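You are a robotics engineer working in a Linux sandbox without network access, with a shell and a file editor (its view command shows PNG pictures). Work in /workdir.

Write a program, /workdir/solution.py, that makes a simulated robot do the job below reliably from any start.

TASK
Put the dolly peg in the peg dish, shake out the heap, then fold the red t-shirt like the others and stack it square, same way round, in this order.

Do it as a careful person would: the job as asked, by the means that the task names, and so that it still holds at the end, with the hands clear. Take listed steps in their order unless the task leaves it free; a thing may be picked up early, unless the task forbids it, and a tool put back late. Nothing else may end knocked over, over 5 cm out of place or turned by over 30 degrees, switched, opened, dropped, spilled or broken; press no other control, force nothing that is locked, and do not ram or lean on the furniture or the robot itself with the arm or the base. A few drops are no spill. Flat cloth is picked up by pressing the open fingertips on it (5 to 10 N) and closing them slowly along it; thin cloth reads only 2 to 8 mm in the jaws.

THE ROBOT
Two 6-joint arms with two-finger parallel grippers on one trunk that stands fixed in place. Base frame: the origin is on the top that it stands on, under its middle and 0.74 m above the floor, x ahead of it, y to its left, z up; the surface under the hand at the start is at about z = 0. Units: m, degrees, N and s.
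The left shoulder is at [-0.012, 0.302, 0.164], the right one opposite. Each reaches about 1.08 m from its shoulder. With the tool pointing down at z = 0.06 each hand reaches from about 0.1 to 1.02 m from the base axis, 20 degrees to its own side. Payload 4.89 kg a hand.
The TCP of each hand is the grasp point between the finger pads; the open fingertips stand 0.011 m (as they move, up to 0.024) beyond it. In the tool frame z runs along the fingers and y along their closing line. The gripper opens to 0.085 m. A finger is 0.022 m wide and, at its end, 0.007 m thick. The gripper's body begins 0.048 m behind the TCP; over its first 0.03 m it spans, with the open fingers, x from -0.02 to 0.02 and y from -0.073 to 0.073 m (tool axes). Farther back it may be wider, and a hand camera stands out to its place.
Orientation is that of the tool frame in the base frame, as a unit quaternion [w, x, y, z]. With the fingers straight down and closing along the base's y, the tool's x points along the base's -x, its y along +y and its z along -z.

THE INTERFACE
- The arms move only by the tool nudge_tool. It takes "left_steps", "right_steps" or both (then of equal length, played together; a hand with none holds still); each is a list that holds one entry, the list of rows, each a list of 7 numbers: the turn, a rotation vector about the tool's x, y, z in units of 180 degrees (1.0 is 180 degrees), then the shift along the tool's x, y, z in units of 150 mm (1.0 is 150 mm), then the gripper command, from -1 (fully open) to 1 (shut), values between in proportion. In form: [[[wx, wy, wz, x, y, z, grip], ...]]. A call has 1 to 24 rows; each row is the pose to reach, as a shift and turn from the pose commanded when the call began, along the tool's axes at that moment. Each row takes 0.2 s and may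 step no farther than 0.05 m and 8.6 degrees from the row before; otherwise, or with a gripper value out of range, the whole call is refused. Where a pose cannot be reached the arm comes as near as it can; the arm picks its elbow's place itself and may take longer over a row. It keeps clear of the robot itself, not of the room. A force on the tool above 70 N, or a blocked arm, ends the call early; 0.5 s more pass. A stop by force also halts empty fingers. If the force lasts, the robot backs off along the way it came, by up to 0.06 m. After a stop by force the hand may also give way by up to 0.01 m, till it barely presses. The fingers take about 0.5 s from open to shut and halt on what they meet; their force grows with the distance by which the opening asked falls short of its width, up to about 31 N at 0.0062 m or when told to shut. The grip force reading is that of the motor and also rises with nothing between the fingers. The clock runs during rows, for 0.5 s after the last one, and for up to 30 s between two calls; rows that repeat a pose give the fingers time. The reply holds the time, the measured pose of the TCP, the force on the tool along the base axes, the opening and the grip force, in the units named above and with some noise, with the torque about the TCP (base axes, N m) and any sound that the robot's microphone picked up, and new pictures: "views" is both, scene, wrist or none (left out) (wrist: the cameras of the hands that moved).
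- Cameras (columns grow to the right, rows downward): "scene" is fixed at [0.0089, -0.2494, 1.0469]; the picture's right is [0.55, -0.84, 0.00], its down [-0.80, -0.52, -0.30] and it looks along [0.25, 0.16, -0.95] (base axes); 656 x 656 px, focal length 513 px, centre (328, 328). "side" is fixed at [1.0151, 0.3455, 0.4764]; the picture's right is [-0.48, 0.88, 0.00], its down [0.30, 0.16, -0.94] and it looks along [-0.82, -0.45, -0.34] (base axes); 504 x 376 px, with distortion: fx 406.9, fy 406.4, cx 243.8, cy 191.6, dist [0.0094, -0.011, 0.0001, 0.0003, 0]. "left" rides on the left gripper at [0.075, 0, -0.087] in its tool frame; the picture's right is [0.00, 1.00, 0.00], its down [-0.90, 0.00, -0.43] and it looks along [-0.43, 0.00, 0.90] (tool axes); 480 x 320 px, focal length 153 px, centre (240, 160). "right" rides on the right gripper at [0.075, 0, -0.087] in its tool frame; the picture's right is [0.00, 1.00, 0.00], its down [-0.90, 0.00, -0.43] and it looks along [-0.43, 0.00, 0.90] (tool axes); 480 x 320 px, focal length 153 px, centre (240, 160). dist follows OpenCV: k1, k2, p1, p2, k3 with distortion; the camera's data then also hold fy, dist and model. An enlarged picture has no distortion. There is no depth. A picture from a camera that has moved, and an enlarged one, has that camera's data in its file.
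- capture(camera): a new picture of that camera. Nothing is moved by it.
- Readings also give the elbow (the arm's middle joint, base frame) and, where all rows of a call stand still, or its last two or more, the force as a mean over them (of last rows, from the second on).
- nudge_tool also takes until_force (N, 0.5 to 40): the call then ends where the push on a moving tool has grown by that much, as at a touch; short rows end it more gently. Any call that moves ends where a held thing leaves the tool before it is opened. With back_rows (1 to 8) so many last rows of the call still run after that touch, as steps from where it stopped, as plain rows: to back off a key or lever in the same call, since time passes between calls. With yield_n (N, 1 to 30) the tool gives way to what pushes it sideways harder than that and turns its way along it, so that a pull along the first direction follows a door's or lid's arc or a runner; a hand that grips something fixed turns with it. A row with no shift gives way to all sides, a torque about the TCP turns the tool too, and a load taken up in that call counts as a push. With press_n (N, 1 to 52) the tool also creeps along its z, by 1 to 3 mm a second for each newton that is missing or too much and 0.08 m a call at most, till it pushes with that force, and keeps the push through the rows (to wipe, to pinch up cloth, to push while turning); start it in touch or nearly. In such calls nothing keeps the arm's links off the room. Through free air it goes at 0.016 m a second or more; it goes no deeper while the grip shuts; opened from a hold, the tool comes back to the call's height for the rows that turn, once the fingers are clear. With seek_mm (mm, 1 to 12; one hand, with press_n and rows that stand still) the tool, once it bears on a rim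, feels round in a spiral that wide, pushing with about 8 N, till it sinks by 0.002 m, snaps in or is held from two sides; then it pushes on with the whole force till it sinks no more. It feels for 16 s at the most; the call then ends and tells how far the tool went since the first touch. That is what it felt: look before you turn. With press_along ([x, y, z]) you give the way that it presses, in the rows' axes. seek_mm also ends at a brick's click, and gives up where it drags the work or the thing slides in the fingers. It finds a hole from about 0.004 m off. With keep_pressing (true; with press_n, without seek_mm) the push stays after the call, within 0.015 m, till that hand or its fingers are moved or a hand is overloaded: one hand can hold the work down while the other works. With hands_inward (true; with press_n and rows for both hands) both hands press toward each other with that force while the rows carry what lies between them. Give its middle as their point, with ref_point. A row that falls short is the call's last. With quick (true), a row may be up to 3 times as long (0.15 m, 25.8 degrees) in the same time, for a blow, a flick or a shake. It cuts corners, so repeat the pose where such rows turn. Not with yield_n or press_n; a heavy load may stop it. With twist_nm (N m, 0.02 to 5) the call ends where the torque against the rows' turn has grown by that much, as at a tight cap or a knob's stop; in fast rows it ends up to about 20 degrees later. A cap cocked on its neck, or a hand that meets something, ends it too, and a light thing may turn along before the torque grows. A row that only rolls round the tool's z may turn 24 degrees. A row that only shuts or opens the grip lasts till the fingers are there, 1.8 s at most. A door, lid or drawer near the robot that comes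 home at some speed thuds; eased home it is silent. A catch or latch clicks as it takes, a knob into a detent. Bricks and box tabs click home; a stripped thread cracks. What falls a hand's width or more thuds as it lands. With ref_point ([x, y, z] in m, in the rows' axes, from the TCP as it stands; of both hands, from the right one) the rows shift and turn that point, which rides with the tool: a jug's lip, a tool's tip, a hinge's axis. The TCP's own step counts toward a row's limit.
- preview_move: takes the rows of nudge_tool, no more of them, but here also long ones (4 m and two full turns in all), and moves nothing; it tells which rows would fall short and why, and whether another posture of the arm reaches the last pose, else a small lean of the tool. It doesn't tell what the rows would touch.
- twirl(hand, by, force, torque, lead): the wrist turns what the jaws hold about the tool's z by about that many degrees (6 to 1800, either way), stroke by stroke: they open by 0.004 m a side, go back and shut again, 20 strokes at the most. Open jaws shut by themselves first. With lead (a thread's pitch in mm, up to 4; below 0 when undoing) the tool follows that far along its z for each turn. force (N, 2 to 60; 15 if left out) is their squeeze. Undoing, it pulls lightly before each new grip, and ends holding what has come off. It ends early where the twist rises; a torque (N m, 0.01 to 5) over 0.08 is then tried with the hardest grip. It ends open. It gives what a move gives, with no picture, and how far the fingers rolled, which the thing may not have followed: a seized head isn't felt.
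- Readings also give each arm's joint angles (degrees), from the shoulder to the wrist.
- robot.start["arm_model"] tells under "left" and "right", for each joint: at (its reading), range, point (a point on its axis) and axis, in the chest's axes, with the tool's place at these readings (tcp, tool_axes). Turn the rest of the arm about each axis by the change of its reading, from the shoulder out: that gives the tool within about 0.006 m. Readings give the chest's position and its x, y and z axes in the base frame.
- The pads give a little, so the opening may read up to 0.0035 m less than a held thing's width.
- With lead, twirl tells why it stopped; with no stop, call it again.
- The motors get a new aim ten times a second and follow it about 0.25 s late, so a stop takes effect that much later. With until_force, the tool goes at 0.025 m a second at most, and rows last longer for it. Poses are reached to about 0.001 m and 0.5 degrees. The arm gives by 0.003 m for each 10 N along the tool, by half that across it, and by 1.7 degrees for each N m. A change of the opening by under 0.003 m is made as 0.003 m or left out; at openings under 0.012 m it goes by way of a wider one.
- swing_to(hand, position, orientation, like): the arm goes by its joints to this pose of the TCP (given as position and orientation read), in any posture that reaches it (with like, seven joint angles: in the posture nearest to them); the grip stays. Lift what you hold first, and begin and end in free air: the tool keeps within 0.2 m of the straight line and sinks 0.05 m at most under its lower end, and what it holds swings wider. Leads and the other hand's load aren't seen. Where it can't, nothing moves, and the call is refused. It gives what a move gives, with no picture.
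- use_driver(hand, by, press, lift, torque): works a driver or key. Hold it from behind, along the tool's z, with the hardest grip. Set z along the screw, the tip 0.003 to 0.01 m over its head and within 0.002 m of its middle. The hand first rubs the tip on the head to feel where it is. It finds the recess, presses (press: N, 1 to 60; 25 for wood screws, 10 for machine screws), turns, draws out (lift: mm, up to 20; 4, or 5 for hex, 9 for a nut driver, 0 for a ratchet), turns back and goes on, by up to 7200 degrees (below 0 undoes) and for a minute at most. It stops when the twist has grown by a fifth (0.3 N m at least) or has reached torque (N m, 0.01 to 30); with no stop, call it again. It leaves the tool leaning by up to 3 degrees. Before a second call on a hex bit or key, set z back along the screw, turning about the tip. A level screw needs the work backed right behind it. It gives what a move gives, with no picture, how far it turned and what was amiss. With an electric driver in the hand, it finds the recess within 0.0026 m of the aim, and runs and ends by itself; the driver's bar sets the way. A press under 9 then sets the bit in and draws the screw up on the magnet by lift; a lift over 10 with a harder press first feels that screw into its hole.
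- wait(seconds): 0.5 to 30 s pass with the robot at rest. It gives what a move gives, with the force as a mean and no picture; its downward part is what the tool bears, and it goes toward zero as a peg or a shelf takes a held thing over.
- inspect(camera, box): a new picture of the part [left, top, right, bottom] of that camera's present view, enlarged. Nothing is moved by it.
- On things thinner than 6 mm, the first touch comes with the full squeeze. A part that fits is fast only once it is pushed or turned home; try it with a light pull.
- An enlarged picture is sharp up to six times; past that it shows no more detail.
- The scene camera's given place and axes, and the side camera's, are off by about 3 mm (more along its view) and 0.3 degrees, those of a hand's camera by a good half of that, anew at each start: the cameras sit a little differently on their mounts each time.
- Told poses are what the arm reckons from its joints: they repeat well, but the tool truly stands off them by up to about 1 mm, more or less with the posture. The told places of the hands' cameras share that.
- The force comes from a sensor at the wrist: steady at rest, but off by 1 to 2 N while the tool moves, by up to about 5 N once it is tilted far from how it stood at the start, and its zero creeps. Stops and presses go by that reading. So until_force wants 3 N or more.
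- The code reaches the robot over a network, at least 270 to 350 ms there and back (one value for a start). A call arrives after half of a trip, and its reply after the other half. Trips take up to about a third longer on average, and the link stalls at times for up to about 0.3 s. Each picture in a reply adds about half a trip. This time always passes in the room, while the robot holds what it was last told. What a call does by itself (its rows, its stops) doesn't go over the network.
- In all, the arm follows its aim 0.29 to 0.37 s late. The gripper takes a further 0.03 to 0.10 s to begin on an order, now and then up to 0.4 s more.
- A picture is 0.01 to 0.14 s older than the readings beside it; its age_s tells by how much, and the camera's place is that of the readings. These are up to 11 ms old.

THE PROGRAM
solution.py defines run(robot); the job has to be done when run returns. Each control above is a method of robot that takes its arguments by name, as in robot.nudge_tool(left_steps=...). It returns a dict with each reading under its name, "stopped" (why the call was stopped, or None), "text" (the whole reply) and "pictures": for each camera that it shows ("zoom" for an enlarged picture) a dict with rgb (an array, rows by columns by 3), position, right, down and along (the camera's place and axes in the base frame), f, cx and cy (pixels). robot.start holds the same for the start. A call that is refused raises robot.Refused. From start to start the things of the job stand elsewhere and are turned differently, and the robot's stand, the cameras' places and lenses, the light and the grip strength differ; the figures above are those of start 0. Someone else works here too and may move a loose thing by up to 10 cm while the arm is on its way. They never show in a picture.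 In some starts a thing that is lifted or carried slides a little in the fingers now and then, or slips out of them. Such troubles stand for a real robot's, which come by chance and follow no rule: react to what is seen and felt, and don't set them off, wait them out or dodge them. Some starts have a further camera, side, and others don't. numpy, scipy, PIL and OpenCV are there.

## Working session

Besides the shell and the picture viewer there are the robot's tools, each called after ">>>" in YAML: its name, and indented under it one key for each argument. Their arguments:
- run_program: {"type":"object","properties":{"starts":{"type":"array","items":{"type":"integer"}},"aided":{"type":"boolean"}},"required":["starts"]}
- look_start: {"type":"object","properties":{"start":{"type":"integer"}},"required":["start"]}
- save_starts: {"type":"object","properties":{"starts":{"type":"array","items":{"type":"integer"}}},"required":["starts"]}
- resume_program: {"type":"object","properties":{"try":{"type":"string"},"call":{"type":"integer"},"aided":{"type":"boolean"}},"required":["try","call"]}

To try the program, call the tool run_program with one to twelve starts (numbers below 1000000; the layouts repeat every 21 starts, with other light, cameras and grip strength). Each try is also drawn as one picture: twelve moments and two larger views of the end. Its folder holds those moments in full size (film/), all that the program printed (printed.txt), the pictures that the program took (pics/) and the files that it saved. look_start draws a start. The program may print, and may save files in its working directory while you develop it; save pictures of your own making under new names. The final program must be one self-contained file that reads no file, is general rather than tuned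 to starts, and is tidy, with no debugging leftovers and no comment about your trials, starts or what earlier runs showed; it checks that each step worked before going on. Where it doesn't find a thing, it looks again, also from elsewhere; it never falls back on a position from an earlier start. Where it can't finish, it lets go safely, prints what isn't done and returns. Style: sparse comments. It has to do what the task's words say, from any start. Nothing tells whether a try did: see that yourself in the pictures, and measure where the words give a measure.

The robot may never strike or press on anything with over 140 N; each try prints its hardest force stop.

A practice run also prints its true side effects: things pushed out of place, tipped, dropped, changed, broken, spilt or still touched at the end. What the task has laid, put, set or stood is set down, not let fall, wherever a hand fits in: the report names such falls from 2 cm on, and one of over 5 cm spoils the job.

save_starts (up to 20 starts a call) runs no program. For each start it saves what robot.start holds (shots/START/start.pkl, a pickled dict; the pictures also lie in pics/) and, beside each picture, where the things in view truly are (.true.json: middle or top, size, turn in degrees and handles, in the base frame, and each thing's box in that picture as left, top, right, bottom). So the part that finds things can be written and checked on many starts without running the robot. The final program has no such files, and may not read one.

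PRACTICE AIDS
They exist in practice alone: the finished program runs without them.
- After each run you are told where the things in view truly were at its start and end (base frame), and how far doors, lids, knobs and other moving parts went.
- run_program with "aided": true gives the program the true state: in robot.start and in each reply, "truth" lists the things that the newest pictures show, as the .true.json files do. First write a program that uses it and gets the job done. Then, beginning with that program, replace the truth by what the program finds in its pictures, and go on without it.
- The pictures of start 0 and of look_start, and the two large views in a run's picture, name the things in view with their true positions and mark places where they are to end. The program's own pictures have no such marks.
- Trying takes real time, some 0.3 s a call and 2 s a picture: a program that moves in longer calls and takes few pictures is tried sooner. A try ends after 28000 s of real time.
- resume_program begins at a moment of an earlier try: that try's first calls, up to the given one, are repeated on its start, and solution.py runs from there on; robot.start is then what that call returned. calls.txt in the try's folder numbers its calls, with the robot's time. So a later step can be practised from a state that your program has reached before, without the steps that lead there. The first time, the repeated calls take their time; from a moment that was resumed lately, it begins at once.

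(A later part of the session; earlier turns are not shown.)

```bash
cd /workdir && cat src/g_job.py
```

```text
# ---------------------------------------------------------------- the job

LOOKOUTS = np.array([(0.45, 0.25), (0.42, -0.25), (0.25, 0.0), (0.65, 0.0), (0.6, 0.5), (0.45, -0.55)])


class Job:
    def __init__(self, robot):
        self.robot, self.arms = robot, Arms(robot)
        self.eyes, self.matcher, self.rng = Eyes(self.arms), Matcher(), np.random.default_rng(0)
        self.hands = None

    # ------------------------------------------------------------ finding things

    def survey(self):
        given = self.robot.start["pictures"]
        views = [self.eyes.view(given["scene"], "scene")]
        views += [self.eyes.view({**given[h], "rgb": given[h]["rgb"][:185]}, h) for h in HANDS if h in given]
        for count, spot in enumerate(LOOKOUTS):
            views += [self.eyes.wide(self.eyes.aim(spot, 0.26)), self.eyes.wide("scene")]
            self.room = Room(views, [arm.base for arm in self.arms.arm.values()])
            if count and self.room.heap is not None and self.room.stack is not None:
                break
        else:
            raise GiveUp("the heap or the pile was not found")
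        self.arms.ground, self.hands = self.room.height, Hands(self.arms, self.room)
        self.centre, self.radius = self.room.heap, 0.18
        self.measure_pile(self.room.stack)

    def measure_pile(self, near):
        for attempt in range(6):
            found = find_pile(self.eyes.look(near, 0.18 + 0.015 * attempt, PILE_TOP, again=attempt > 0), near)
            if found:
                self.pile, self.pile_size = found
                self.room.note(pile=(self.pile, self.pile_size + 0.018, PILE_TOP))
                return
        raise GiveUp("the pile could not be made out")

    def search(self, name, hands=HANDS, near=None):
        frame = find_small(self.eyes.wide("scene"), self.room, name) or near
        for spot in [self.pile.world((0.2, 0)), *LOOKOUTS]:
            if frame:
                break
            view = self.eyes.look(spot, 0.22, hands=hands, bias=0)
            frame = find_small(view, self.room, name) or find_small(self.eyes.wide("scene"), self.room, name)
        if not frame:
            raise GiveUp(f"the {name} was not found")
        return frame

    def find_dish(self, near=None, hands=HANDS):
        for attempt in range(5):
            near = self.search("dish", hands).origin if near is None else near
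            self.view = self.eyes.look(near, 0.11, DISH_TOP, hands=hands, bias=-3, again=attempt > 1)
            dish = find_small(self.view, self.room, "dish", near, 0.145)
            if dish and norm(dish.origin - near) < 0.04:
                self.room.note(dish=(dish, DISH, DISH_TOP))
                return dish
            near = dish and dish.origin
        raise GiveUp("the dish could not be made out")

    # ------------------------------------------------------------ the peg

    def peg_plan(self, peg, dish, hands):
        """Hand and pose to take the peg so that it can be set level in the dish."""
        spots = peg.world([(along, 0) for along in (0, -0.008, 0.008, -0.018, 0.018, -0.028, 0.028)])
        fingers = spots[:, None] + lattice((-0.012, 0.012), (-0.025, 0.025)).reshape(-1, 2) @ peg.axes
        spot = spots[np.argmax(np.minimum(dish.beyond(fingers, DISH).min(1), 0.002))] if not self.in_dish(peg, dish, 0.04) else spots[0]
        options = []
        for hand in hands:
            arm = self.arms.arm[hand]
            for yaw in self.hands.yaws(hand, spot, peg.axes[1]):
                leans = lattice(np.arange(-40, 41, 5), np.arange(-20, 21, 5)).reshape(-1, 2)
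                picks = pose(spot, 0.008, yaw, 0.034, leans @ Frame((0, 0), yaw).axes)
                cost = np.abs(leans) @ (0.5, 1.5) + sum(arm.strain(changed(picks, z=z), self.room.height) for z in (0.008, 0.12))
                cost += self.peg_places(hand, picks, peg, dish)[1].min(0) + 0.02 * abs(yaw - self.arms.sent[hand][3])
                options.append((cost.min(), hand, picks[cost.argmin()]))
        log('   peg plan', [(round(o[0]), o[1], o[2][3:6].round().tolist()) for o in options])  #DBG
        return min(options, key=first)[1:]

    def peg_places(self, hand, picks, peg, dish):
        arm, picks, places = self.arms.arm[hand], np.atleast_2d(picks), []
        for yaw in self.hands.yaws(hand, dish.origin, dish.axes[1]):
            turn = Frame(dish.origin, yaw - picks[0, 3])
            places.append(pose(turn.world(picks[:, :2] - peg.origin), 0.014, yaw, 0, picks[:, 4:6] @ turn.axes))
        return np.array(places), np.array([arm.strain(p, self.room.height) + 0.02 * np.abs(p[:, 3] - picks[:, 3]) for p in places])

    @staticmethod
    def in_dish(peg, dish, slack=0.008):
        return dish.beyond(peg.world([(PEG[0] / 2, 0), (-PEG[0] / 2, 0)]), DISH).max() < slack - 0.008

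    def take_peg(self, peg, dish):
        """Returns the hand, its pose and the peg's frame at the grasp, or None."""
        arms, hands = self.arms, HANDS
        for attempt in range(4):
            hand, pick = self.peg_plan(peg, dish, hands)
            above = pick.copy()
            above[:3] -= 0.14 * tool_turn(pick)[0].apply(UP)
            arms.fly({hand: above}, [pick, changed(pick, dish.origin)], rest=1)
            seen = find_small(self.eyes.zoom(hand, peg.origin, 0.1, 0.014), self.room, "peg", peg.origin, 0.14)
            if attempt == 3 or seen and norm(seen.origin - peg.origin) < 0.025 and abs(wrap(seen.angle - peg.angle, 180)) < 15:
                seen = seen or peg
                hand, pick = self.peg_plan(seen, dish, [hand])
                if abs(pick[3] - arms.sent[hand][3]) > 30:
                    arms.fly({hand: changed(pick, z=0.12)})
                if self.hands.touch({hand: np.array([changed(pick, z=0.07), changed(pick, z=-0.004)])}, 0.026, 0.002):
                    pick = changed(arms.sent[hand], z=arms.sent[hand][2] + 0.002)
                    arms.run({hand: [pick, changed(pick, opening=0), changed(pick, z=0.07, opening=0)]})
                    log('   peg grasp', pick.round(3), arms.opening(hand))  #DBG
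                    if 0.007 < arms.opening(hand) < 0.024:
                        return hand, pick, seen
                    arms.run({hand: [changed(pick, z=pick[2] + 0.003, opening=0)]})
                self.hands.let_go()
                return None
            peg = seen or self.search("peg")
        return None

    def set_peg(self, hand, pick, peg, dish):
        arms, shifts = self.arms, [0, 0.012, -0.012, 0.022, -0.022]
        for shift in shifts:
            dish = self.find_dish(dish.origin, [hand])
            if arms.opening(hand) < 0.007:
                break
            places, costs = self.peg_places(hand, pick, peg, dish)
            place = places[costs.argmin(), 0]
            place[:2] += shift * towards(place[3])
            arms.fly({hand: changed(place, z=0.11)})
            self.hands.touch({hand: np.array([changed(place, z=0.06), changed(place, z=0)])}, 0.044, 0.002)
            down = arms.sent[hand].copy()
            log('   peg down', down.round(3), arms.opening(hand))  #DBG
            if down[2] < 0.027 or shift == shifts[-1]:
                down[6] = 0.025
                arms.run({hand: [down, down, changed(down, z=0.06)]}, 0.025)
                break
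            arms.run({hand: [changed(down, z=0.08)]})
        self.hands.let_go()

    def put_peg_away(self):
        dish = None
        for attempt in range(7):
            dish = self.find_dish(dish and dish.origin)
            peg = find_small(self.view, self.room, "peg", dish.origin, 0.145, 0.02, 0.12)
            if peg and self.in_dish(peg, dish):
                return
            grasp = attempt < 6 and self.take_peg(self.search("peg", near=peg), dish)
            if grasp:
                self.set_peg(*grasp, dish)
        raise GiveUp("the peg could not be set in the dish")

    # ------------------------------------------------------------ seeing the shirt

    def red_patch(self, view, z):
        patches = [o for o in view.outlines(view.red(), z) if o.area > 0.004 and self.room.inside(o.centre) > -0.08]
        return patches[0] if patches else None

    def see(self, z=0.005):
        """Looks for the shirt where it was left, then farther afield, and returns its outline."""
        outline, spots = None, iter(LOOKOUTS)
        for attempt in range(8):
            view = self.eyes.look(self.centre, self.radius, z, again=attempt > 0)
            found = self.red_patch(view, z)
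            if found:
                self.view, outline = view, found
                if view.whole(found, z) or attempt > 2:
                    break
            wider = self.red_patch(self.eyes.wide(self.eyes.hand), z) or self.red_patch(self.eyes.wide("scene"), z)
            centre, radius = cv2.minEnclosingCircle(wider.polygon) if wider else (next(spots, self.centre), 0.3)
            self.centre, self.radius = np.array(centre), min(radius + 0.04, 0.32)
        if outline is None:
            raise GiveUp("the red t-shirt was not found")
        self.centre = outline.centre
        log('see', round(self.arms.now['time_s']), np.round(np.hstack(outline.box()), 3), round(outline.area, 3), truth(self.arms))  #DBG
        return outline

    def faces_up(self, shirt):
        nape = Frame(shirt.world(NAPE), shirt.angle)
        view = self.eyes.zoom(self.eyes.hand, nape.world((-0.035, 0)), 0.1)
        score = view.neckline(nape, 0.004, view.red())
        log('   neckline %.3f' % score)  #DBG
        return score > 0.055

    # ------------------------------------------------------------ shaking out

    def surface(self, point):
        return float(self.room.height(point)) if self.room.clear(point) < 0 else 0.0

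    def plan_sites(self):
        """For each way to lay the shirt and each order of the hands (+1: left hand on the left), the sites at all headings."""
        sites = self.sites = Sites(self.arms, self.room)
        self.handed, self.places = self.handedness(), {}
        streak = np.array([(0.02, 0.04), (-0.35, 0.12), (-0.56, 0.07), (-0.56, -0.07), (-0.35, -0.12), (0.02, -0.04)])
        wedge = np.array([(0.02, 0.25), (-0.32, 0.13), (-0.32, -0.13), (0.02, -0.25)])
        back = mark("shoulder", 0)
        for order in (1, -1):
            for hand in HANDS:
                self.places[hand, order] = sites.find(streak, [(*np.array([(0, 0), (-0.5, 0)])[::order], False)], hands=[hand],
                                                      carries=[(np.zeros(2), False), (np.array([-0.54, 0]), True)])

            def laid(width, depth):
                return [(*abreast(0, width, order), False), (*abreast(-depth - 0.04, width, order), True)]
            aslant = [(*np.array([(-0.25, -0.05 * side), (-0.08, 0.14 * side)])[::-order * side], False) for side in (1, -1)]
            self.places["ends", order] = sites.find(wedge, laid(0.48, 0.3) + aslant)
            self.places["hem", order] = sites.find(PATTERN * (-1, 1), laid(0.285, 0.434) + [(*abreast(-0.394, 0.256, order), False)])
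            sides = [[mark(name, side) - back for name in ("tip", "hem")] for side in (1, -1)]
            footprint = np.vstack([PATTERN, (-0.03, -0.159), (-0.03, 0.159)]) - back
            for then in (1, -1):
                halving = [(*abreast(along, 0.14, then), False) for along in (0.015, -0.385)]
                self.places["shoulder", order, then] = sites.find(footprint, laid(0.29, 0.394) + halving, sides)

    def site(self, kind, order, pair, then=None, last=False):
        """Cost and frame of the best site to which the hands can turn from a pair of points, and if last, on to the pile."""
        def cost(found):
            extra = 0 if pair is None else self.sites.winding(pair, found[1].world(abreast(0, 0.25, order)))
            if last:
                extra += self.sites.winding(found[1].world(abreast(0, 0.16, then)), self.pile.world(abreast(0, 0.16, -then)))
            return found[0] + extra, found[1]
        return min(map(cost, self.places[(kind, order, then) if then else (kind, order)]), key=first)

    def trail(self, point, closing, orders=(1, -1), shakes=1):
        """Lifts the shirt by one point, shakes it and draws it out along the table."""
        options, extras = [], []
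        for hand in HANDS:
            cost, site = min((self.site(hand, order, None) for order in orders), key=first)
            arm = self.arms.arm[hand]
            for yaw in self.hands.yaws(hand, point, closing):
                spots = np.vstack([(point + self.centre) / 2, site.world([(-0.54, 0), (-0.53, 0), (-0.03, 0), (0, 0)])])
                spin = np.clip(yaw - heading(point - arm.base[:2]), -90, 90)
                stops = pose(spots, [0.3, 0.59, 0.5, 0.04, 0.012], heading(spots - arm.base[:2]) + spin)
                options.append([{hand: p} for p in (pose(point, self.surface(point), yaw, JAWS), *stops)])
                extras.append(cost)
        pick, *stops = self.hands.cheapest(options, extras)
        hand, = pick
        end, way = stops[-1][hand][:2], unit(stops[-1][hand][:2] - stops[1][hand][:2])
        log('trail', hand, point.round(3), stops[1][hand][:2].round(2), end.round(2))  #DBG
        self.hands.pinch(pick, 0.03, [stop[hand] for stop in stops])
        self.centre, self.radius = end - 0.24 * way, 0.28
        self.hands.carry([stops[0], {hand: changed(stops[0][hand], z=0.59)}, stops[1]])
        self.hands.shake([hand], shakes)
        self.hands.carry(stops[2:])
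        self.hands.release({hand: way}, 0.01)
        return way

    def lay(self, grips, site, order, depth, width, shake=False):
        """Lifts the shirt by two points and lays it down again, drawn along the site's axis to its origin."""
        line = Hold.uncrossed(site.angle + 90 * order)
        options = []
        for yaws in itertools.product(*[self.hands.yaws(h, *grip) for h, grip in zip(HANDS, grips)]):
            hold = Hold({h: pose(grip[0], self.surface(grip[0]), yaw, JAWS) for h, grip, yaw in zip(HANDS, grips, yaws)})
            hold.width = width
            options.append([hold.picks, hold.at(site.world((-depth, 0)), depth, line), hold.at(site.origin, 0.013, line)])
        hold = Hold(self.hands.cheapest(options)[0])
        top, start = depth + 0.08 + 0.04 * shake, site.world((-depth - 0.04, 0))
        log('lay', hold.middle.round(2), round(hold.line), round(hold.width, 3), '->', site.origin.round(2), site.angle, order, round(line))  #DBG
        self.hands.pinch(hold.picks, 0.02 * shake)
        over = (hold.middle + self.centre) / 2
        self.centre, self.radius = site.world((0.02 - depth / 2, 0)), 0.3
        self.hands.carry([hold.at(hold.middle, 0.04, hold.line), hold.at(over, top - 0.12, hold.line), hold.at(over, top, hold.line),
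                          hold.at(start, top, line)], rest=3 * (not shake))
        if hold.width < width - 0.015:
            hold.width = self.hands.stretch(width + 0.01)
            log('   stretched', round(hold.width, 3))  #DBG
            self.hands.carry([hold.at(start, top, line)])
< truncated lines 261-332 >
...{h: pose(spot, 0, self.hands.yaws(h, spot, self.pile.axes[1])[flip]) for h, spot, flip in zip(HANDS, spots, flips)}
            costs[handed, flips] = self.hands.cost(self.stacking_stops(Hold(picks, 10), handed)[::2])
        log('handedness', np.round(list(costs.values())))  #DBG
        return min(costs, key=costs.get)[0]

    def turn_face_down(self, outline, lie, face, misses, beyonds):
        """Lays the shirt, whose upper face is known, a step nearer to lying ready to fold."""
        wanted, plans = self.handed, []
        grips = [self.grip(outline, lie, "shoulder", side, misses, beyond) for side, beyond in zip((1, -1), beyonds)]
        direct = self.site("shoulder", wanted, None, wanted, True)[0]
        for cost, share, pair, kept in self.shares(grips):
            order = -face * kept
            more, site = self.site("shoulder", order, pair, wanted, True)
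            plans.append((cost + more, share, site, order))
            for other in (1, -1) if order != wanted else ():
                more, site = self.site("shoulder", other, pair, -other)
                plans.append((cost + more + direct + 25, share, site, other))
        cost, *plan = min(plans, key=first)
        log('facing', face, [(round(p[0]), p[3]) for p in plans], round(direct))  #DBG
        if cost < direct + 110:
            return self.lay(*plan, 0.394, 0.256 + 0.85 * sum(beyonds))
        side = int(self.rng.choice((1, -1)))
        return self.trail(*self.grip(outline, lie, "hem", side), [-face * side * wanted])

    def foldable(self, shirt):
        corners, body = shirt.world(abreast(0.4, 0.16, self.handed)), shirt.world(spaced(PATTERN, 0.03))
        cost = self.sites.pair_cost(*corners) + self.sites.winding(corners, self.pile.world(abreast(0, 0.16, -self.handed)))
        log('   foldable', round(cost), self.room.inside(body).min().round(3), self.room.clear(body).min().round(3))  #DBG
        planned = self.site("shoulder", self.handed, None, self.handed, True)[0]
        return cost < planned + 100 and self.room.inside(body).min() > -0.03 and self.room.clear(body).min() > -0.015

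    def loosen(self, outline, way, fruitless):
        """One step on a shirt whose shape tells nothing yet; returns the way along which it was drawn out, if it was."""
        if way is None:
            return self.trail(*self.corner(outline), shakes=2)
        length, kind = np.ptp(outline.ring @ way), fruitless % 4
        if kind == 3:
            offs = (outline.ring - outline.farthest(way)) @ across(unit(outline.farthest(way) - outline.farthest(-way)))
            return self.trail(*self.tip(outline, across(way) * np.sign(offs[np.abs(offs).argmax()])), shakes=3)
        if length < 0.455 - 0.004 * fruitless:
            return self.trail(*self.tip(outline, -way))
        return self.lay_anyhow([self.tip(outline, way * end) for end in (1, -1)], "ends", 0.3, 0.52)

    def shake_out(self):
        """Works the shirt until it lies open and face down; returns its frame, from the middle of the hem, and outline."""
        way, fruitless, lays, misses = None, 0, 0, 0
        for _ in range(VAR['steps']):
            outline = self.see()
            misfit, lie = self.matcher.fit(outline)[0]
            flat_misfit, shirt, fault = self.matcher.flat(outline)
            log('   fit %.2f flat %.2f fault %.3f' % (misfit, flat_misfit, fault), lie.numbers.round(2))  #DBG
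            last_way, way, face = way, None, 0
            if flat_misfit < 0.18:
                face = 1 if self.faces_up(shirt) else -1
                reach = np.array([sleeve_reach(shirt, outline, side) for side in (1, -1)])
                log('REACH', reach.round(3), 'face', face, 'lays', lays)  #DBG
                if face < 0 and fault < 0.012 + 0.003 * lays and reach.min() > 0.222 - 0.004 * lays ** 1.6 and self.foldable(shirt):
                    return shirt, outline
                # Held beyond the shoulder, a sleeve curls less; held by the neck, one that is doubled over falls free.
                beyonds = np.where((reach < 0.178) & (lays % 2 == 0), -0.04, np.clip(reach - 0.165, 0.01, VAR['out']))
                log('   beyonds', beyonds.round(3))  #DBG
                misfit, lie = flat_misfit, Lie(*shirt.world(MIDDLE), shirt.angle)
            pair = [name for name in ("shoulder", "hem") if misfit < 0.18 and all(self.free(outline, lie, name, s) for s in (1, -1))]
            try:
                if not pair or misses > 1:
                    way, fruitless = self.loosen(outline, last_way, fruitless), fruitless + 1
                elif "hem" in pair and (lays % 6 == 5 or len(pair) == 1):
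                    lays += 1
                    self.lay_anyhow([self.grip(outline, lie, "hem", s, misses) for s in (1, -1)], "hem", 0.434, 0.285)
                elif face:
                    lays += 1
                    way = self.turn_face_down(outline, lie, face, misses, beyonds)
                else:
                    self.lay_anyhow([self.grip(outline, lie, "shoulder", s, misses) for s in (1, -1)], "shoulder", 0.394, 0.256)
                fruitless, misses = 0 if pair else fruitless, 0
            except Dropped:
                log('   DROPPED', [self.arms.opening(h) for h in HANDS])  #DBG
                misses += 1
                self.hands.let_go()
        raise GiveUp("the shirt would not lie open")

    # ------------------------------------------------------------ folding and stacking

    def tried(self, step, *arguments, z=0.005):
        """Does a step with the cloth, lets go safely if it fails, and returns the outline that is left."""
        try:
            step(*arguments)
        except Dropped:
            log('   DROPPED', [self.arms.opening(h) for h in HANDS])  #DBG
            self.hands.let_go()
        return self.see(z)

    def fold_grip(self, shirt, outline, name, side, crease):
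        """Point, way out and path (place and lean) of a place on the edge that is turned in along a crease."""
        ahead, aside = shirt.axes * [[1], [side]]
        if name == "hem":
            corner = outline.farthest(aside - 0.6 * ahead, shirt.world(mark(name, side)), 0.08)
            point, out, slack, low = outline.nearest(corner + 0.02 * ahead + 0.005 * aside), aside, 0.009, 0.012
        else:
            point = outline.farthest(aside, shirt.world((0.325, side * 0.22)), 0.1)
            band = outline.ring[(norm(outline.ring - shirt.world((0.325, side * 0.2))) < 0.075) & ((point - outline.ring) @ aside < 0.02)]
            point = outline.nearest(band.mean(0) if len(band) else point)
            out, slack, low = outline.outward(point), 0.016, 0.024
        along, far = shirt.local(point) * (1, side)
        start, end = point - 0.007 * out, shirt.world((along, side * (2 * crease + slack - far)))
        log('   grip', name, np.round([along, far], 3))  #DBG
        low += 0.00015 * VAR['sidelean']
        share = np.arange(1, 7) / 6
        heights = low * share + 0.3 * norm(end - start) * np.sin(np.pi * share)
        return start, out, np.c_[start + np.outer((1 - np.cos(np.pi * share)) / 2, end - start), heights, np.outer(VAR['sidelean'] * share, aside)]

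    def fold_side(self, shirt, outline, side):
        """Turns one side in: with both hands where they can, and then what still stands out."""
        crease, away = self.pile_size[1] / 2, -side * shirt.axes[1]
        if VAR['sleeves'] and sleeve_reach(shirt, outline, side) > 0.185:
            outline = self.tried(self.hands.lead, [self.fold_grip(shirt, outline, "sleeve", side, 0.157)], away)
        for attempt in range(4):
            over = (side * extents(shirt, outline, (0.035, 0.25, 0.28, 0.31, 0.35))).max(0) - crease
            log('   over', side, over.round(3))  #DBG
            names = [name for name, worst in (("sleeve", over[1:].max()), ("hem", over[0])) if worst > 0.016]
            if not names:
                break
            grips = [self.fold_grip(shirt, outline, name, side, crease) for name in names]
            cost = self.hands.share_out(grips)[0]
            log('fold', side, names, round(cost))  #DBG
            outline = self.tried(self.hands.lead, grips[:1] if cost > 80 else grips, away)
        return outline

    @staticmethod
    def strip(shirt, outline):
        """The frame of the shirt with its sides turned in, and its widths."""
        stations = np.arange(0.03, 0.39, 0.025)
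        sides = extents(shirt, outline, stations)
        slope, aside = stats.siegelslopes(sides.mean(0), stations)
        frame = Frame(shirt.world((0, aside)), shirt.angle + np.degrees(slope))
        hem = np.median(extents(frame, outline, np.linspace(-0.07, 0.07, 8), 1)[1])
        log('strip', np.round([aside, np.degrees(slope), hem, frame.local(outline.ring)[:, 0].max() - hem], 3), np.ptp(sides, axis=0).round(3))  #DBG
        return Frame(frame.world((hem, 0)), frame.angle), np.ptp(sides, axis=0)

    def halve(self, strip, outline, deeper):
        """Brings the shoulders of the strip over onto its hem."""
        ahead, aside = strip.axes
        options = []
        for order in (1, -1):
            corners = {h: outline.farthest(ahead + 1.2 * SIDE[h] * order * aside) for h in HANDS}
            for yaws in itertools.product(*[self.hands.yaws(h, corners[h], ahead) for h in HANDS]):
                hold = Hold({h: pose(corners[h] - 0.016 * SIDE[h] * order * aside - (VAR['depth'] + deeper) * ahead, 0, yaw, 0.045,
                                     -3 * ahead - 8 * SIDE[h] * order * aside) for h, yaw in zip(HANDS, yaws)}, 8)
                options.append([hold.picks, hold.at(strip.world((0.04, 0)), 0.035, hold.line, VAR['lean'] * ahead)])
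        hold = Hold(self.hands.cheapest(options)[0], 8)
        along, off = strip.local(hold.middle)
        skew, end = wrap(hold.line - strip.angle - 90, 180), 0.432 - along
        log('halve', np.round([along, off, hold.width, skew], 3))  #DBG
        self.hands.pinch(hold.picks, 0.016)
        hold.width += 0.01
        stops = [hold.at(strip.world((s, off)), z, hold.line - 2 * share * skew, VAR['lean'] * share * ahead) for s, z, share in (
            (along - 0.02, 0.06, 0.15), (along - 0.09, 0.14, 0.45), (0.21, 0.185, 0.7), (end + 0.1, 0.13, 0.9), (end, 0.038, 1))]
        if VAR.get('film'):  #DBG
            for _ in range(2): self.hands.carry(stops[:3], 0.03); stops = stops[3:] if len(stops) > 3 else stops[-1:]; snap(self, at_height(strip.world((0.15, 0)), 0.08), 0.17)  #DBG
        self.hands.carry(stops, 0.03, rest=1)
        self.centre, self.radius = strip.world((0.11, 0)), 0.18
        self.hands.release(dict.fromkeys(HANDS, -ahead), 0.015, 0.034, 0.05)

    def package(self, outline, angle):
        folded = Package(outline, angle)
        frame, size = folded.frame, folded.size
        nape = Frame(frame.world((size[0] / 2 - 0.014, 0)), frame.angle)
        collar = self.view.neckline(nape, self.surface(frame.origin) + 0.025, self.view.red())
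        log('folded', frame.origin.round(3), round(frame.angle), 'size', size.round(3), 'fill %.2f jut %.3f collar %.3f' % (folded.fill, folded.jut, collar))  #DBG
        stereo(self, frame.origin)  #DBG
        snap(self, at_height(frame.origin, self.surface(frame.origin) + 0.02), 0.15)  #DBG
        return folded

    def stack(self, folded, deeper):
        """Takes the folded shirt by both sides near its collar and lays it on the pile."""
        ahead, aside = folded.frame.axes
        along, options = folded.size[0] / 2 - 0.05 - deeper, []
        edges = extents(folded.frame, folded.outline, [along])[:, 0]
        for handed in (1, -1):
            spots = folded.frame.world([(along, edge - np.sign(edge) * (0.018 + deeper)) for edge in edges])[::-handed]
            for yaws in itertools.product(*[self.hands.yaws(h, spot, aside) for h, spot in zip(HANDS, spots)]):
                hold = Hold({h: pose(spot, 0, yaw, 0.055, 10 * SIDE[h] * handed * aside) for h, spot, yaw in zip(HANDS, spots, yaws)}, 10)
                options.append([hold.picks, *self.stacking_stops(hold, handed, along, edges.mean())])
        picks, *stops = self.hands.cheapest(options)
        hold = Hold(picks, 10)
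        log('stack', hold.middle.round(3), round(hold.line), 'width %.3f along %.3f' % (hold.width, along))  #DBG
        self.hands.pinch(picks, 0.02)
        top = stops[0]["left"][2]
        self.hands.carry([hold.at(hold.middle - 0.03 * ahead, 0.1, hold.line), hold.at(hold.middle - 0.12 * ahead, top, hold.line), stops[0]], rest=3)
        self.centre, self.radius = self.pile.origin, 0.18
        if VAR.get('film'): snap(self, at_height(self.pile.world((-0.1, 0)), 0.17), 0.17)  #DBG
        self.hands.carry(stops[1:], 0.03, rest=1)
        log('   laid', {h: self.arms.sent[h][3:6].round().tolist() for h in HANDS})  #DBG
        out = unit(stops[-1]["left"][:2] - stops[-1]["right"][:2])
        self.hands.release({h: SIDE[h] * out for h in HANDS}, 0.015, 0.04)

    def fold(self):
        shirt, outline = self.shake_out()
        self.centre, self.radius = shirt.world(MIDDLE), 0.28
        outline = self.fold_side(shirt, outline, 1)
        moved = shirt  #DBG
        shirt = self.matcher.settle(shirt, outline, 1)[0]
        log('   moved', moved.local(shirt.world([(0, 0), (0.4, 0)])).round(3).tolist())  #DBG
        outline = self.fold_side(shirt, outline, -1)
        for attempt in range(3):
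            strip, widths = self.strip(shirt, outline)
            outline = self.tried(self.halve, strip, outline, 0.006 * attempt, z=0.018)
            if np.ptp(outline.ring @ strip.axes[0]) < 0.38:
                break
        return self.package(outline, strip.angle + 180)

    def do_shirt(self):
        self.plan_sites()
        dump(self)  #DBG
        rng = np.random.default_rng(VAR.get('start', 0))
        for count in range(VAR['cycles']):
            k = VAR.get('start', 0) + count
            VAR.update(sleeves=k % 2, lean=int(rng.choice([20, 35, 50])), sidelean=int(rng.choice([0, 30])), out=float(rng.choice([0.025, 0.04])),
                       depth=float(rng.choice([0.013, 0.007])), film=count == 0)
            log('VARIANT', {k: VAR[k] for k in ('sleeves', 'lean', 'sidelean', 'out', 'depth')})
            folded = self.fold()
            if np.abs(folded.size - self.pile_size).max() > 0.05:
                continue
            self.measure_pile(self.pile.origin)
            folded = self.package(self.tried(self.stack, folded, 0, z=PILE_TOP + 0.02), self.pile.angle)
            log('RESULT', self.pile.local(folded.frame.origin).round(3), round(wrap(folded.frame.angle - self.pile.angle)), (folded.size - self.pile_size).round(3))


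def run(robot):
    if dev(robot): return  #DBG
    job = Job(robot)
    try:
        job.survey()
        if VAR['peg']: job.put_peg_away()
        else: job.find_dish()
        job.do_shirt()
    except (GiveUp, robot.Refused) as reason:
        print("Not done:", reason)
        if job.hands:
            job.hands.let_go()
```

```bash
cd /workdir && sed -n 255,338p src/g_job.py
```

```text
        self.hands.carry([hold.at(hold.middle, 0.04, hold.line), hold.at(over, top - 0.12, hold.line), hold.at(over, top, hold.line),
                          hold.at(start, top, line)], rest=3 * (not shake))
        if hold.width < width - 0.015:
            hold.width = self.hands.stretch(width + 0.01)
            log('   stretched', round(hold.width, 3))  #DBG
            self.hands.carry([hold.at(start, top, line)])
        if shake:
            self.hands.shake(HANDS)
        hold.width += 0.01 * (not shake)
        stops = [hold.at(site.world((-short, 0)), z, line) for short, z in (
            (depth + 0.04, depth + 0.02), (depth + 0.028, depth - 0.04), (0.18, 0.15), (0.09, 0.075), (0.035, 0.03), (0, 0.013))]
        self.hands.carry(stops, rest=1)
        self.hands.release(dict.fromkeys(HANDS, site.axes[0]))

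    def shares(self, grips):
        """Both ways to share two grips between the hands: cost, grips (left, right), their points, and +1 if as given."""
        for kept in (1, -1):
            pair = np.array([point for point, _ in grips[::kept]])
            yield self.sites.pair_cost(*pair), grips[::kept], pair, kept

    def lay_anyhow(self, grips, kind, depth, width):
        plans = []
        for (cost, share, pair, _), order in itertools.product(self.shares(grips), (1, -1)):
            hopeful = kind == "shoulder" and order == self.handed
            more, site = self.site(kind, order, pair, order if kind == "shoulder" else None, hopeful)
            plans.append((cost + more - 15 * hopeful, share, site, order))
        log(kind, [round(p[0]) for p in plans])  #DBG
        self.lay(*min(plans, key=first)[1:], depth, width, shake=kind == "ends")

    @staticmethod
    def tip(outline, way):
        point = outline.farthest(way)
        out = outline.outward(point)
        return point - 0.016 * out, across(out)

    @staticmethod
    def grip(outline, lie, name, side, misses=0, beyond=0.0):
        """Where to pinch the edge by a corner of the hem, or at or beyond a shoulder, and the way out there."""
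        if name == "hem":
            corner = mark(name, side)
            out, aside = (unit(lie.world(corner) - lie.world(corner - step)) for step in ((-0.01, 0), (0, 0.01 * side)))
            return outline.farthest(out + aside, lie.world(corner), 0.05) - (0.009 + 0.008 * misses) * out - 0.018 * aside, out
        point = outline.nearest(lie.world(mark(name, side) + beyond * unit(mark("tip", side) - mark(name, side))))
        out = outline.outward(point)
        return point - (0.007 + 0.008 * misses) * out, out

    def free(self, outline, lie, name, side):
        """Whether a point of the pattern shows at the outline with no far-off layer under or over it."""
        spot = mark(name, side)
        alone = lie.cover(spot) > 0.02 or abs(spot @ lie.normal - lie.offset) < 0.04
        return alone and abs(outline.depth(lie.world(spot))) < 0.035

    def corner(self, outline):
        """A jutting point of the outline that is easy to reach, with some chance in the choice; on the pile, the middle."""
        ring = outline.ring[::4]
        if self.room.clear(ring).max() < 0.03:
            return outline.centre, self.pile.axes[1]
        sharp = norm(ring - (np.roll(ring, 4, 0) + np.roll(ring, -4, 0)) / 2)
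        score = 3 * sharp + norm(ring - outline.centre) + self.rng.uniform(0, 0.06, len(ring))
        score -= 0.004 * np.minimum(*[self.sites.effort(h, ring) for h in HANDS])
        score -= 6 * (lack(self.room.clear(ring), 0.05) + lack(self.room.inside(ring), 0.015))
        convex = cv2.convexHull(ring.astype(np.float32), returnPoints=False)[:, 0]
        point = ring[convex[score[convex].argmax()]]
        out = outline.outward(point)
        return point - 0.016 * out, across(out)

    def stacking_stops(self, hold, handed, along=0.07, aside=0.0):
        """Poses that lay a folded shirt on the pile, fold first, when it is held so far from its middle."""
        line, hang = Hold.uncrossed(self.pile.angle - 90 * handed), along + self.pile_size[0] / 2
        return [hold.at(self.pile.world((along - short, aside)), PILE_TOP + height, line)
                for short, height in ((hang + 0.012, hang + 0.06), (hang + 0.012, hang + 0.015), (hang - 0.012, hang - 0.035), (0.095, 0.1), (0, 0.02))]

    def handedness(self):
        """+1 if the left hand had better bring the wearer's left shoulder to the pile, else -1."""
        costs = {}
        for handed, flips in itertools.product((1, -1), itertools.product((0, 1), repeat=2)):
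            spots = self.pile.world(abreast(0, 0.13, -handed))
            picks = {h: pose(spot, 0, self.hands.yaws(h, spot, self.pile.axes[1])[flip]) for h, spot, flip in zip(HANDS, spots, flips)}
            costs[handed, flips] = self.hands.cost(self.stacking_stops(Hold(picks, 10), handed)[::2])
        log('handedness', np.round(list(costs.values())))  #DBG
        return min(costs, key=costs.get)[0]

    def turn_face_down(self, outline, lie, face, misses, beyonds):
        """Lays the shirt, whose upper face is known, a step nearer to lying ready to fold."""
```

```bash
cd /workdir && cat src/c_view.py src/d_shirt.py
```

```text
# ---------------------------------------------------------------- pictures

class View:
    """A picture with its camera and the parts of the robot that stand in its way."""

    def __init__(self, picture, capsules=()):
        self.rgb = np.ascontiguousarray(picture["rgb"])
        self.position = np.array(picture["position"], float)
        self.axes = np.array([picture["right"], picture["down"], picture["along"]], float)
        self.f, self.centre = picture["f"], np.array([picture["cx"], picture["cy"]]) - 0.5
        self.size = np.array(self.rgb.shape[1::-1])
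        self.r, self.g, self.b = np.moveaxis(np.log(cv2.GaussianBlur(self.rgb.astype(np.float32), (0, 0), 0.8) + 4), -1, 0)
        self.open = np.ones(self.r.shape, np.uint8)
        for a, b, radius in capsules:
            for point in np.linspace(a, b, 30):
                depth = (point - self.position) @ self.axes[2]
                if depth > 0.03:
                    size = self.f * radius * norm(point - self.position) / depth ** 2
                    cv2.circle(self.open, np.int32(self.pixel(point)).tolist(), int(min(size, 400)), 0, -1)

    def pixel(self, points):
        local = (np.asarray(points, float) - self.position) @ self.axes.T
        return self.centre + self.f * local[..., :2] / np.maximum(local[..., 2:], 1e-3)

    def ground(self, pixels, z=0.0):
        rays = at_height((np.asarray(pixels, float) - self.centre) / self.f, 1.0) @ self.axes
        return (self.position + rays * (z - self.position[2]) / np.minimum(rays[..., 2:], -1e-3))[..., :2]

    def sample(self, image, points, z=0.0):
        """The image's values where a grid of points at height z shows."""
        where = np.clip(self.pixel(at_height(points, z)), -9, 9999).astype(np.float32)
        return cv2.remap(np.asarray(image, np.float32), where[..., 0], where[..., 1], cv2.INTER_LINEAR)

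    def tint(self):
        return np.dstack([self.r - self.g, self.b - self.g])

    def red(self):
        r, g, b = np.exp([self.r, self.g, self.b])
        return (r > 1.55 * g) & (r > 1.45 * b) & (g - b < 0.2 * (r - b))

    def outlines(self, mask, z):
        """Outlines of the mask's patches on the plane at z, the largest first."""
        rings = cv2.findContours(mask.astype(np.uint8), cv2.RETR_EXTERNAL, cv2.CHAIN_APPROX_NONE)[0]
        rings = [self.ground(ring[:, 0], z) for ring in rings if len(ring) > 12]
        return sorted((Outline(ring) for ring in rings if norm(ring).max() < 1.6), key=lambda o: -o.area)

    def whole(self, outline, z=0.0):
        """Whether all round the outline is in sight."""
        ring = outline.centre + (outline.ring - outline.centre) * 1.04
        return self.sample(self.open, ring[None], z).mean() > 0.97

    def neckline(self, nape, z, cloth):
        """How clearly the bowed seam of a front neckline shows on the cloth, behind a frame that stands on the nape."""
        grid = nape.world(lattice(np.arange(-110, 45), np.arange(-75, 75)) / 1000)
        shade = ndimage.gaussian_filter(self.sample(self.r, grid, z), 0.8)
        depth = ndimage.distance_transform_edt(ndimage.binary_fill_holes(self.sample(cloth, grid, z) > 0.5))
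        lines = ndimage.maximum_filter(np.minimum(ndimage.grey_closing(shade, (7, 7)) - shade, 0.1) * (depth > 18), 2)
        aside, best = np.arange(-45, 45), 0.0
        for bend, slope in itertools.product(np.arange(0.008, 0.0181, 0.002), np.arange(-0.3, 0.31, 0.075)):
            rows = np.round(bend * aside ** 2 + slope * aside).astype(int) + 10
            arcs = np.array([lines[row:row + 90, k:k + 60] for k, row in enumerate(rows)]) * (depth[10:100, 45:105] > 35)
            best = max(best, np.sort(arcs.reshape(6, 15, -1).mean(1), 0)[:3].mean(0).max())
        return best

    def find_box(self, feature, size, z, centre, radius, cell, allowed, rim=None):
        """Contrast and frame of the rectangle (or rim) that stands out best from all its sides."""
        (length, width), band = size, max(0.007, 2 * cell)

        def best_at(angle, centre, radius):
            axis = np.arange(-radius, radius, cell)
            cells = lattice(axis, axis)
            points = Frame(centre, angle).world(cells)
            values = self.sample(feature, points, z)

            def mean(x, y, long, wide):
                blurred = cv2.blur(values, (round(wide / cell) | 1, round(long / cell) | 1))
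                return np.roll(blurred, (-round(x / cell), -round(y / cell)), (0, 1))

            def sides(out, thick):
                return np.array([mean(way * (length / 2 + out), 0, thick, width * 0.8) for way in (1, -1)]
                                + [mean(0, way * (width / 2 + out), length * 0.9, thick) for way in (1, -1)])

            thirds = np.array([mean(k * length / 3, 0, length / 3, width) for k in (-1, 0, 1)])
            inner, outer = sides(-rim / 2, rim) if rim else thirds, sides(band / 2 + cell, band)
            score = (inner.min(0) - outer.max(0) + inner.mean(0) - outer.mean(0)) / 2
            score[(norm(cells) > radius - length / 2 - band) | ~allowed(points)] = -1
            peak = np.unravel_index(score.argmax(), score.shape)
            return score[peak], angle, *points[peak]

        _, angle, *centre = max(best_at(angle, centre, radius) for angle in range(0, 180, 6))
        score, angle, *centre = max(best_at(angle + more, centre, length * 0.75) for more in range(-4, 5))
        return score, Frame(centre, angle)


class Frame:
    """Plane coordinates: along a heading from an origin, and to the left of it."""

    def __init__(self, origin, angle):
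        self.origin, self.angle = np.array(origin, float), float(angle)
        self.axes = np.array([towards(angle), towards(angle + 90)])

    def world(self, local):
        return self.origin + np.asarray(local, float) @ self.axes

    def local(self, points):
        return (np.asarray(points, float) - self.origin) @ self.axes.T

    def beyond(self, points, size):
        """How far points lie outside a rectangle of this size about the origin."""
        return (np.abs(self.local(points)) - np.array(size) / 2).max(-1)


def lattice(xs, ys):
    return np.stack(np.meshgrid(xs, ys, indexing="ij"), -1)


def paint(polygons, corner, cell, shape):
    """Fills polygons on a raster whose first index runs along x."""
    image = np.zeros(shape, np.uint8)
    for polygon in polygons:
        if len(polygon) > 2:
            cv2.fillPoly(image, [np.int32(np.round((polygon - corner)[:, ::-1] / cell * 16))], 1, shift=4)
    return image


def spaced(polygon, step):
    ring = np.vstack([polygon, polygon[:1]])
    run = np.r_[0, np.cumsum(norm(np.diff(ring, axis=0)))]
    stops = np.linspace(0, run[-1], max(int(run[-1] / step), 8), endpoint=False)
    return np.stack([np.interp(stops, run, ring[:, k]) for k in (0, 1)], -1)


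class Outline:
    """A patch on the table, as a ring of points."""

    def __init__(self, ring):
        self.ring = ndimage.gaussian_filter1d(spaced(ring, 0.002), 0.7, axis=0, mode="wrap")
        self.polygon = self.ring.astype(np.float32)
        moments = cv2.moments(self.polygon * 1000)
        self.area = moments["m00"] / 1e6
        self.centre = np.array([moments["m10"], moments["m01"]]) / max(moments["m00"], 1e-9) / 1000

    def depth(self, point):
        """How far inside the point lies."""
        return cv2.pointPolygonTest(self.polygon * 1000, tuple(float(v) * 1000 for v in point), True) / 1000

    def box(self):
        """Middle, heading of the long side, length and width of the least rectangle round it."""
        middle, sides, angle = cv2.minAreaRect(self.polygon * 1000)
        return np.array(middle) / 1000, angle + 90 * (sides[1] > sides[0]), max(sides) / 1000, min(sides) / 1000

    def nearest(self, point):
        return self.ring[np.argmin(norm(self.ring - point))]

    def farthest(self, way, near=None, within=0.04):
        ring = self.ring
        if near is not None:
            ring = ring[norm(ring - near) < max(within, norm(ring - near).min() + 0.01)]
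        return ring[np.argmax(ring @ way)]

    def outward(self, point, radius=0.03):
        """The way out of the patch at a point of its edge."""
        around = lattice(*[np.arange(-radius, radius + 1e-6, 0.002)] * 2)
        inside = paint([self.ring], point - radius, 0.002, around.shape[:2]) * (norm(around) < radius)
        return -unit(around[inside > 0].sum(0))


# ---------------------------------------------------------------- the shirt's shape
# The cut of the tee, from the middle of the hem: [toward the collar, sideways].

CUT = dict(hem=(0, 0.159), armpit=(0.256, 0.157), cuff=(0.253, 0.198), tip=(0.342, 0.235),
           shoulder=(0.394, 0.128), neck=(0.422, 0.062), collar=(0.434, 0.052))
NAPE = np.array([0.418, 0.0])
PATTERN = np.array([*CUT.values(), NAPE, *[(s, -x) for s, x in list(CUT.values())[::-1]]])
MIDDLE = np.array([0.225, 0.0])


def mark(name, side):
    return np.array(CUT[name]) * (1, side)


def clipped(polygon, normal, offset):
    """The part of the polygon on the near side of a line."""
    height, kept = polygon @ normal - offset, []
    for a, b, here, there in zip(polygon, np.roll(polygon, -1, 0), height, np.roll(height, -1)):
        if here <= 0:
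            kept.append(a)
        if here * there < 0:
            kept.append(a + (b - a) * here / (here - there))
    return np.array(kept).reshape(-1, 2)


class Lie:
    """The pattern laid on the table, with the part beyond one crease turned over."""
    ROUNDING = 0.006

    def __init__(self, x, y, angle, crease=0.0, beyond=1.0):
        self.numbers = np.array([x, y, angle, crease, beyond], float)
        self.frame, self.normal, self.offset = Frame((x, y), angle), towards(crease), beyond + towards(crease) @ MIDDLE

    def turned(self, point):
        return np.asarray(point) @ self.normal > self.offset

    def world(self, points):
        over = np.maximum(np.asarray(points) @ self.normal - self.offset, 0)
        return self.frame.world(points - MIDDLE - (over + np.maximum(over - self.ROUNDING, 0))[..., None] * self.normal)

    def parts(self):
        return [self.world(clipped(PATTERN, way * self.normal, way * self.offset)) for way in (1, -1)]

    def cover(self, point):
        """How far a point of the pattern lies from the other layer; below 0 where they overlap."""
        other = self.parts()[0 if self.turned(point) else 1]
        return -Outline(other).depth(self.world(point)) if len(other) > 2 else 1.0


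class Matcher:
    """Finds the lie of the pattern that best explains an outline."""
    COARSE, FINE = (0.014, 48), (0.003, 240)

    def __init__(self):
        self.lies = [Lie(0, 0, 0)]
        for crease in range(0, 360, 8):
            far = ((PATTERN - MIDDLE) @ towards(crease)).max()
            self.lies += [Lie(0, 0, 0, crease, beyond) for beyond in np.arange(0, far - 0.03, 0.014)]
        cells = lattice(*[np.arange(self.FINE[1]) - self.FINE[1] / 2] * 2) * self.FINE[0]
        self.centres = np.array([cells[self.raster(lie.parts(), 0, *self.FINE) > 0].mean(0) for lie in self.lies])
        self.shapes = np.array([self.raster(lie.parts(), centre, *self.COARSE).ravel()
                                for lie, centre in zip(self.lies, self.centres)], np.float32)

    @staticmethod
    def raster(polygons, centre, cell, count):
        return paint(polygons, centre - np.full(2, cell * count / 2), cell, (count, count))

    def misfit(self, lie, outline, seen):
        return np.count_nonzero(self.raster(lie.parts(), outline.centre, *self.FINE) != seen) / seen.sum()

    def fit(self, outline, flat=False):
        """Lies with their share of unexplained area, the best first."""
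        angles = np.arange(0, 360, 5)
        turned = np.array([self.raster([Frame(outline.centre, a).local(outline.ring)], 0, *self.COARSE).ravel()
                           for a in angles], np.float32)
        shapes = self.shapes[:1] if flat else self.shapes
        wrong = shapes.sum(1)[:, None] + turned.sum(1) - 2 * shapes @ turned.T
        seen, guesses = self.raster([outline.ring], outline.centre, *self.FINE), []
        for k, a in zip(*np.unravel_index(np.argsort(wrong, axis=None)[:400], wrong.shape)):
            origin = outline.centre - Frame((0, 0), angles[a]).world(self.centres[k])
            lie = Lie(*origin, angles[a], *self.lies[k].numbers[3:])
            if len(guesses) < 5 and all(self.apart(lie, other) > 0.06 for other in guesses):
                guesses.append(lie)
        steps = np.array([0.008, 0.008, 3, 4, 0.008])[:3 if flat else 5]
        fits = []
        for lie in guesses:
            guess = lie.numbers[:len(steps)]
            best = optimize.minimize(lambda v: self.misfit(Lie(*(guess + v * steps)), outline, seen), 0 * steps,
                                     method="Nelder-Mead", options=dict(maxfev=160, xatol=0.05, fatol=1e-3, initial_simplex=np.vstack(
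                                         [0 * steps, np.eye(len(steps))])))
            fits.append((best.fun, Lie(*(guess + best.x * steps))))
        return sorted(fits, key=first)

    def flat(self, outline):
        """Misfit and frame of the pattern laid flat, set by the body alone, and the body's worst fault (m)."""
        misfit, lie = self.fit(outline, flat=True)[0]
        return misfit, *self.settle(Frame(lie.world(np.zeros(2)), lie.frame.angle), outline)

    @staticmethod
    def settle(shirt, outline, folded=0):
        """Shifts the frame till the body meets the outline; a side that is folded in is left out."""
        ring = spaced(PATTERN, 0.008)
        body = ring[((ring[:, 0] < 0.21) | (np.abs(ring[:, 1]) < 0.115)) & (folded * ring[:, 1] < 0.075)]

        def gaps(numbers):
            return np.array([outline.depth(p) for p in Frame(numbers[:2], numbers[2]).world(body)])
        best = optimize.least_squares(gaps, [*shirt.origin, shirt.angle], loss="soft_l1", f_scale=0.003,
                                      x_scale=[0.01, 0.01, 2], diff_step=1e-3, max_nfev=20)
        return Frame(best.x[:2], best.x[2]), np.sort(np.abs(best.fun))[-4]

    @staticmethod
    def apart(one, other):
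        return min(norm(one.world(PATTERN) - other.world(PATTERN * (1, side))).max() for side in (1, -1))


def extents(frame, outline, stations, axis=0):
    """The outline's upper and lower bounds across one axis of the frame, at stations along it."""
    local = frame.local(outline.ring)
    offs = np.abs(local[:, axis] - np.array(stations)[:, None])
    bands = [local[off < off.min() + 0.004, 1 - axis] for off in offs]
    return np.array([[band.max() for band in bands], [band.min() for band in bands]])


def sleeve_reach(shirt, outline, side):
    return (side * extents(shirt, outline, np.arange(0.29, 0.37, 0.005))).max()


class Package:
    """A folded shirt: its frame (from the middle, heading to the collar), size, and how far anything sticks out."""

    def __init__(self, outline, angle):
        self.outline, frame = outline, Frame(outline.centre, angle)
        along, aside = np.linspace(-0.085, 0.065, 16), np.linspace(-0.07, 0.07, 15)
        for _ in range(3):
            sides, fold = extents(frame, outline, along), extents(frame, outline, aside, 1)[1]
            slopes = [stats.siegelslopes(side, along)[0] for side in sides] + [-stats.siegelslopes(fold, aside)[0]]
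            middle = (frame.local(outline.ring)[:, 0].max() + np.median(fold)) / 2, np.median(sides, 1).mean()
            frame = Frame(frame.world(middle), frame.angle + np.degrees(np.arctan(np.mean(slopes))))
        local = frame.local(outline.ring)
        self.frame, self.size = frame, np.ptp(local, axis=0)
        self.fill = outline.area / self.size.prod()
        self.jut = max(np.abs(local[:, 1]).max() - np.ptp(np.median(sides, 1)) / 2, np.median(fold) - fold.min())
```

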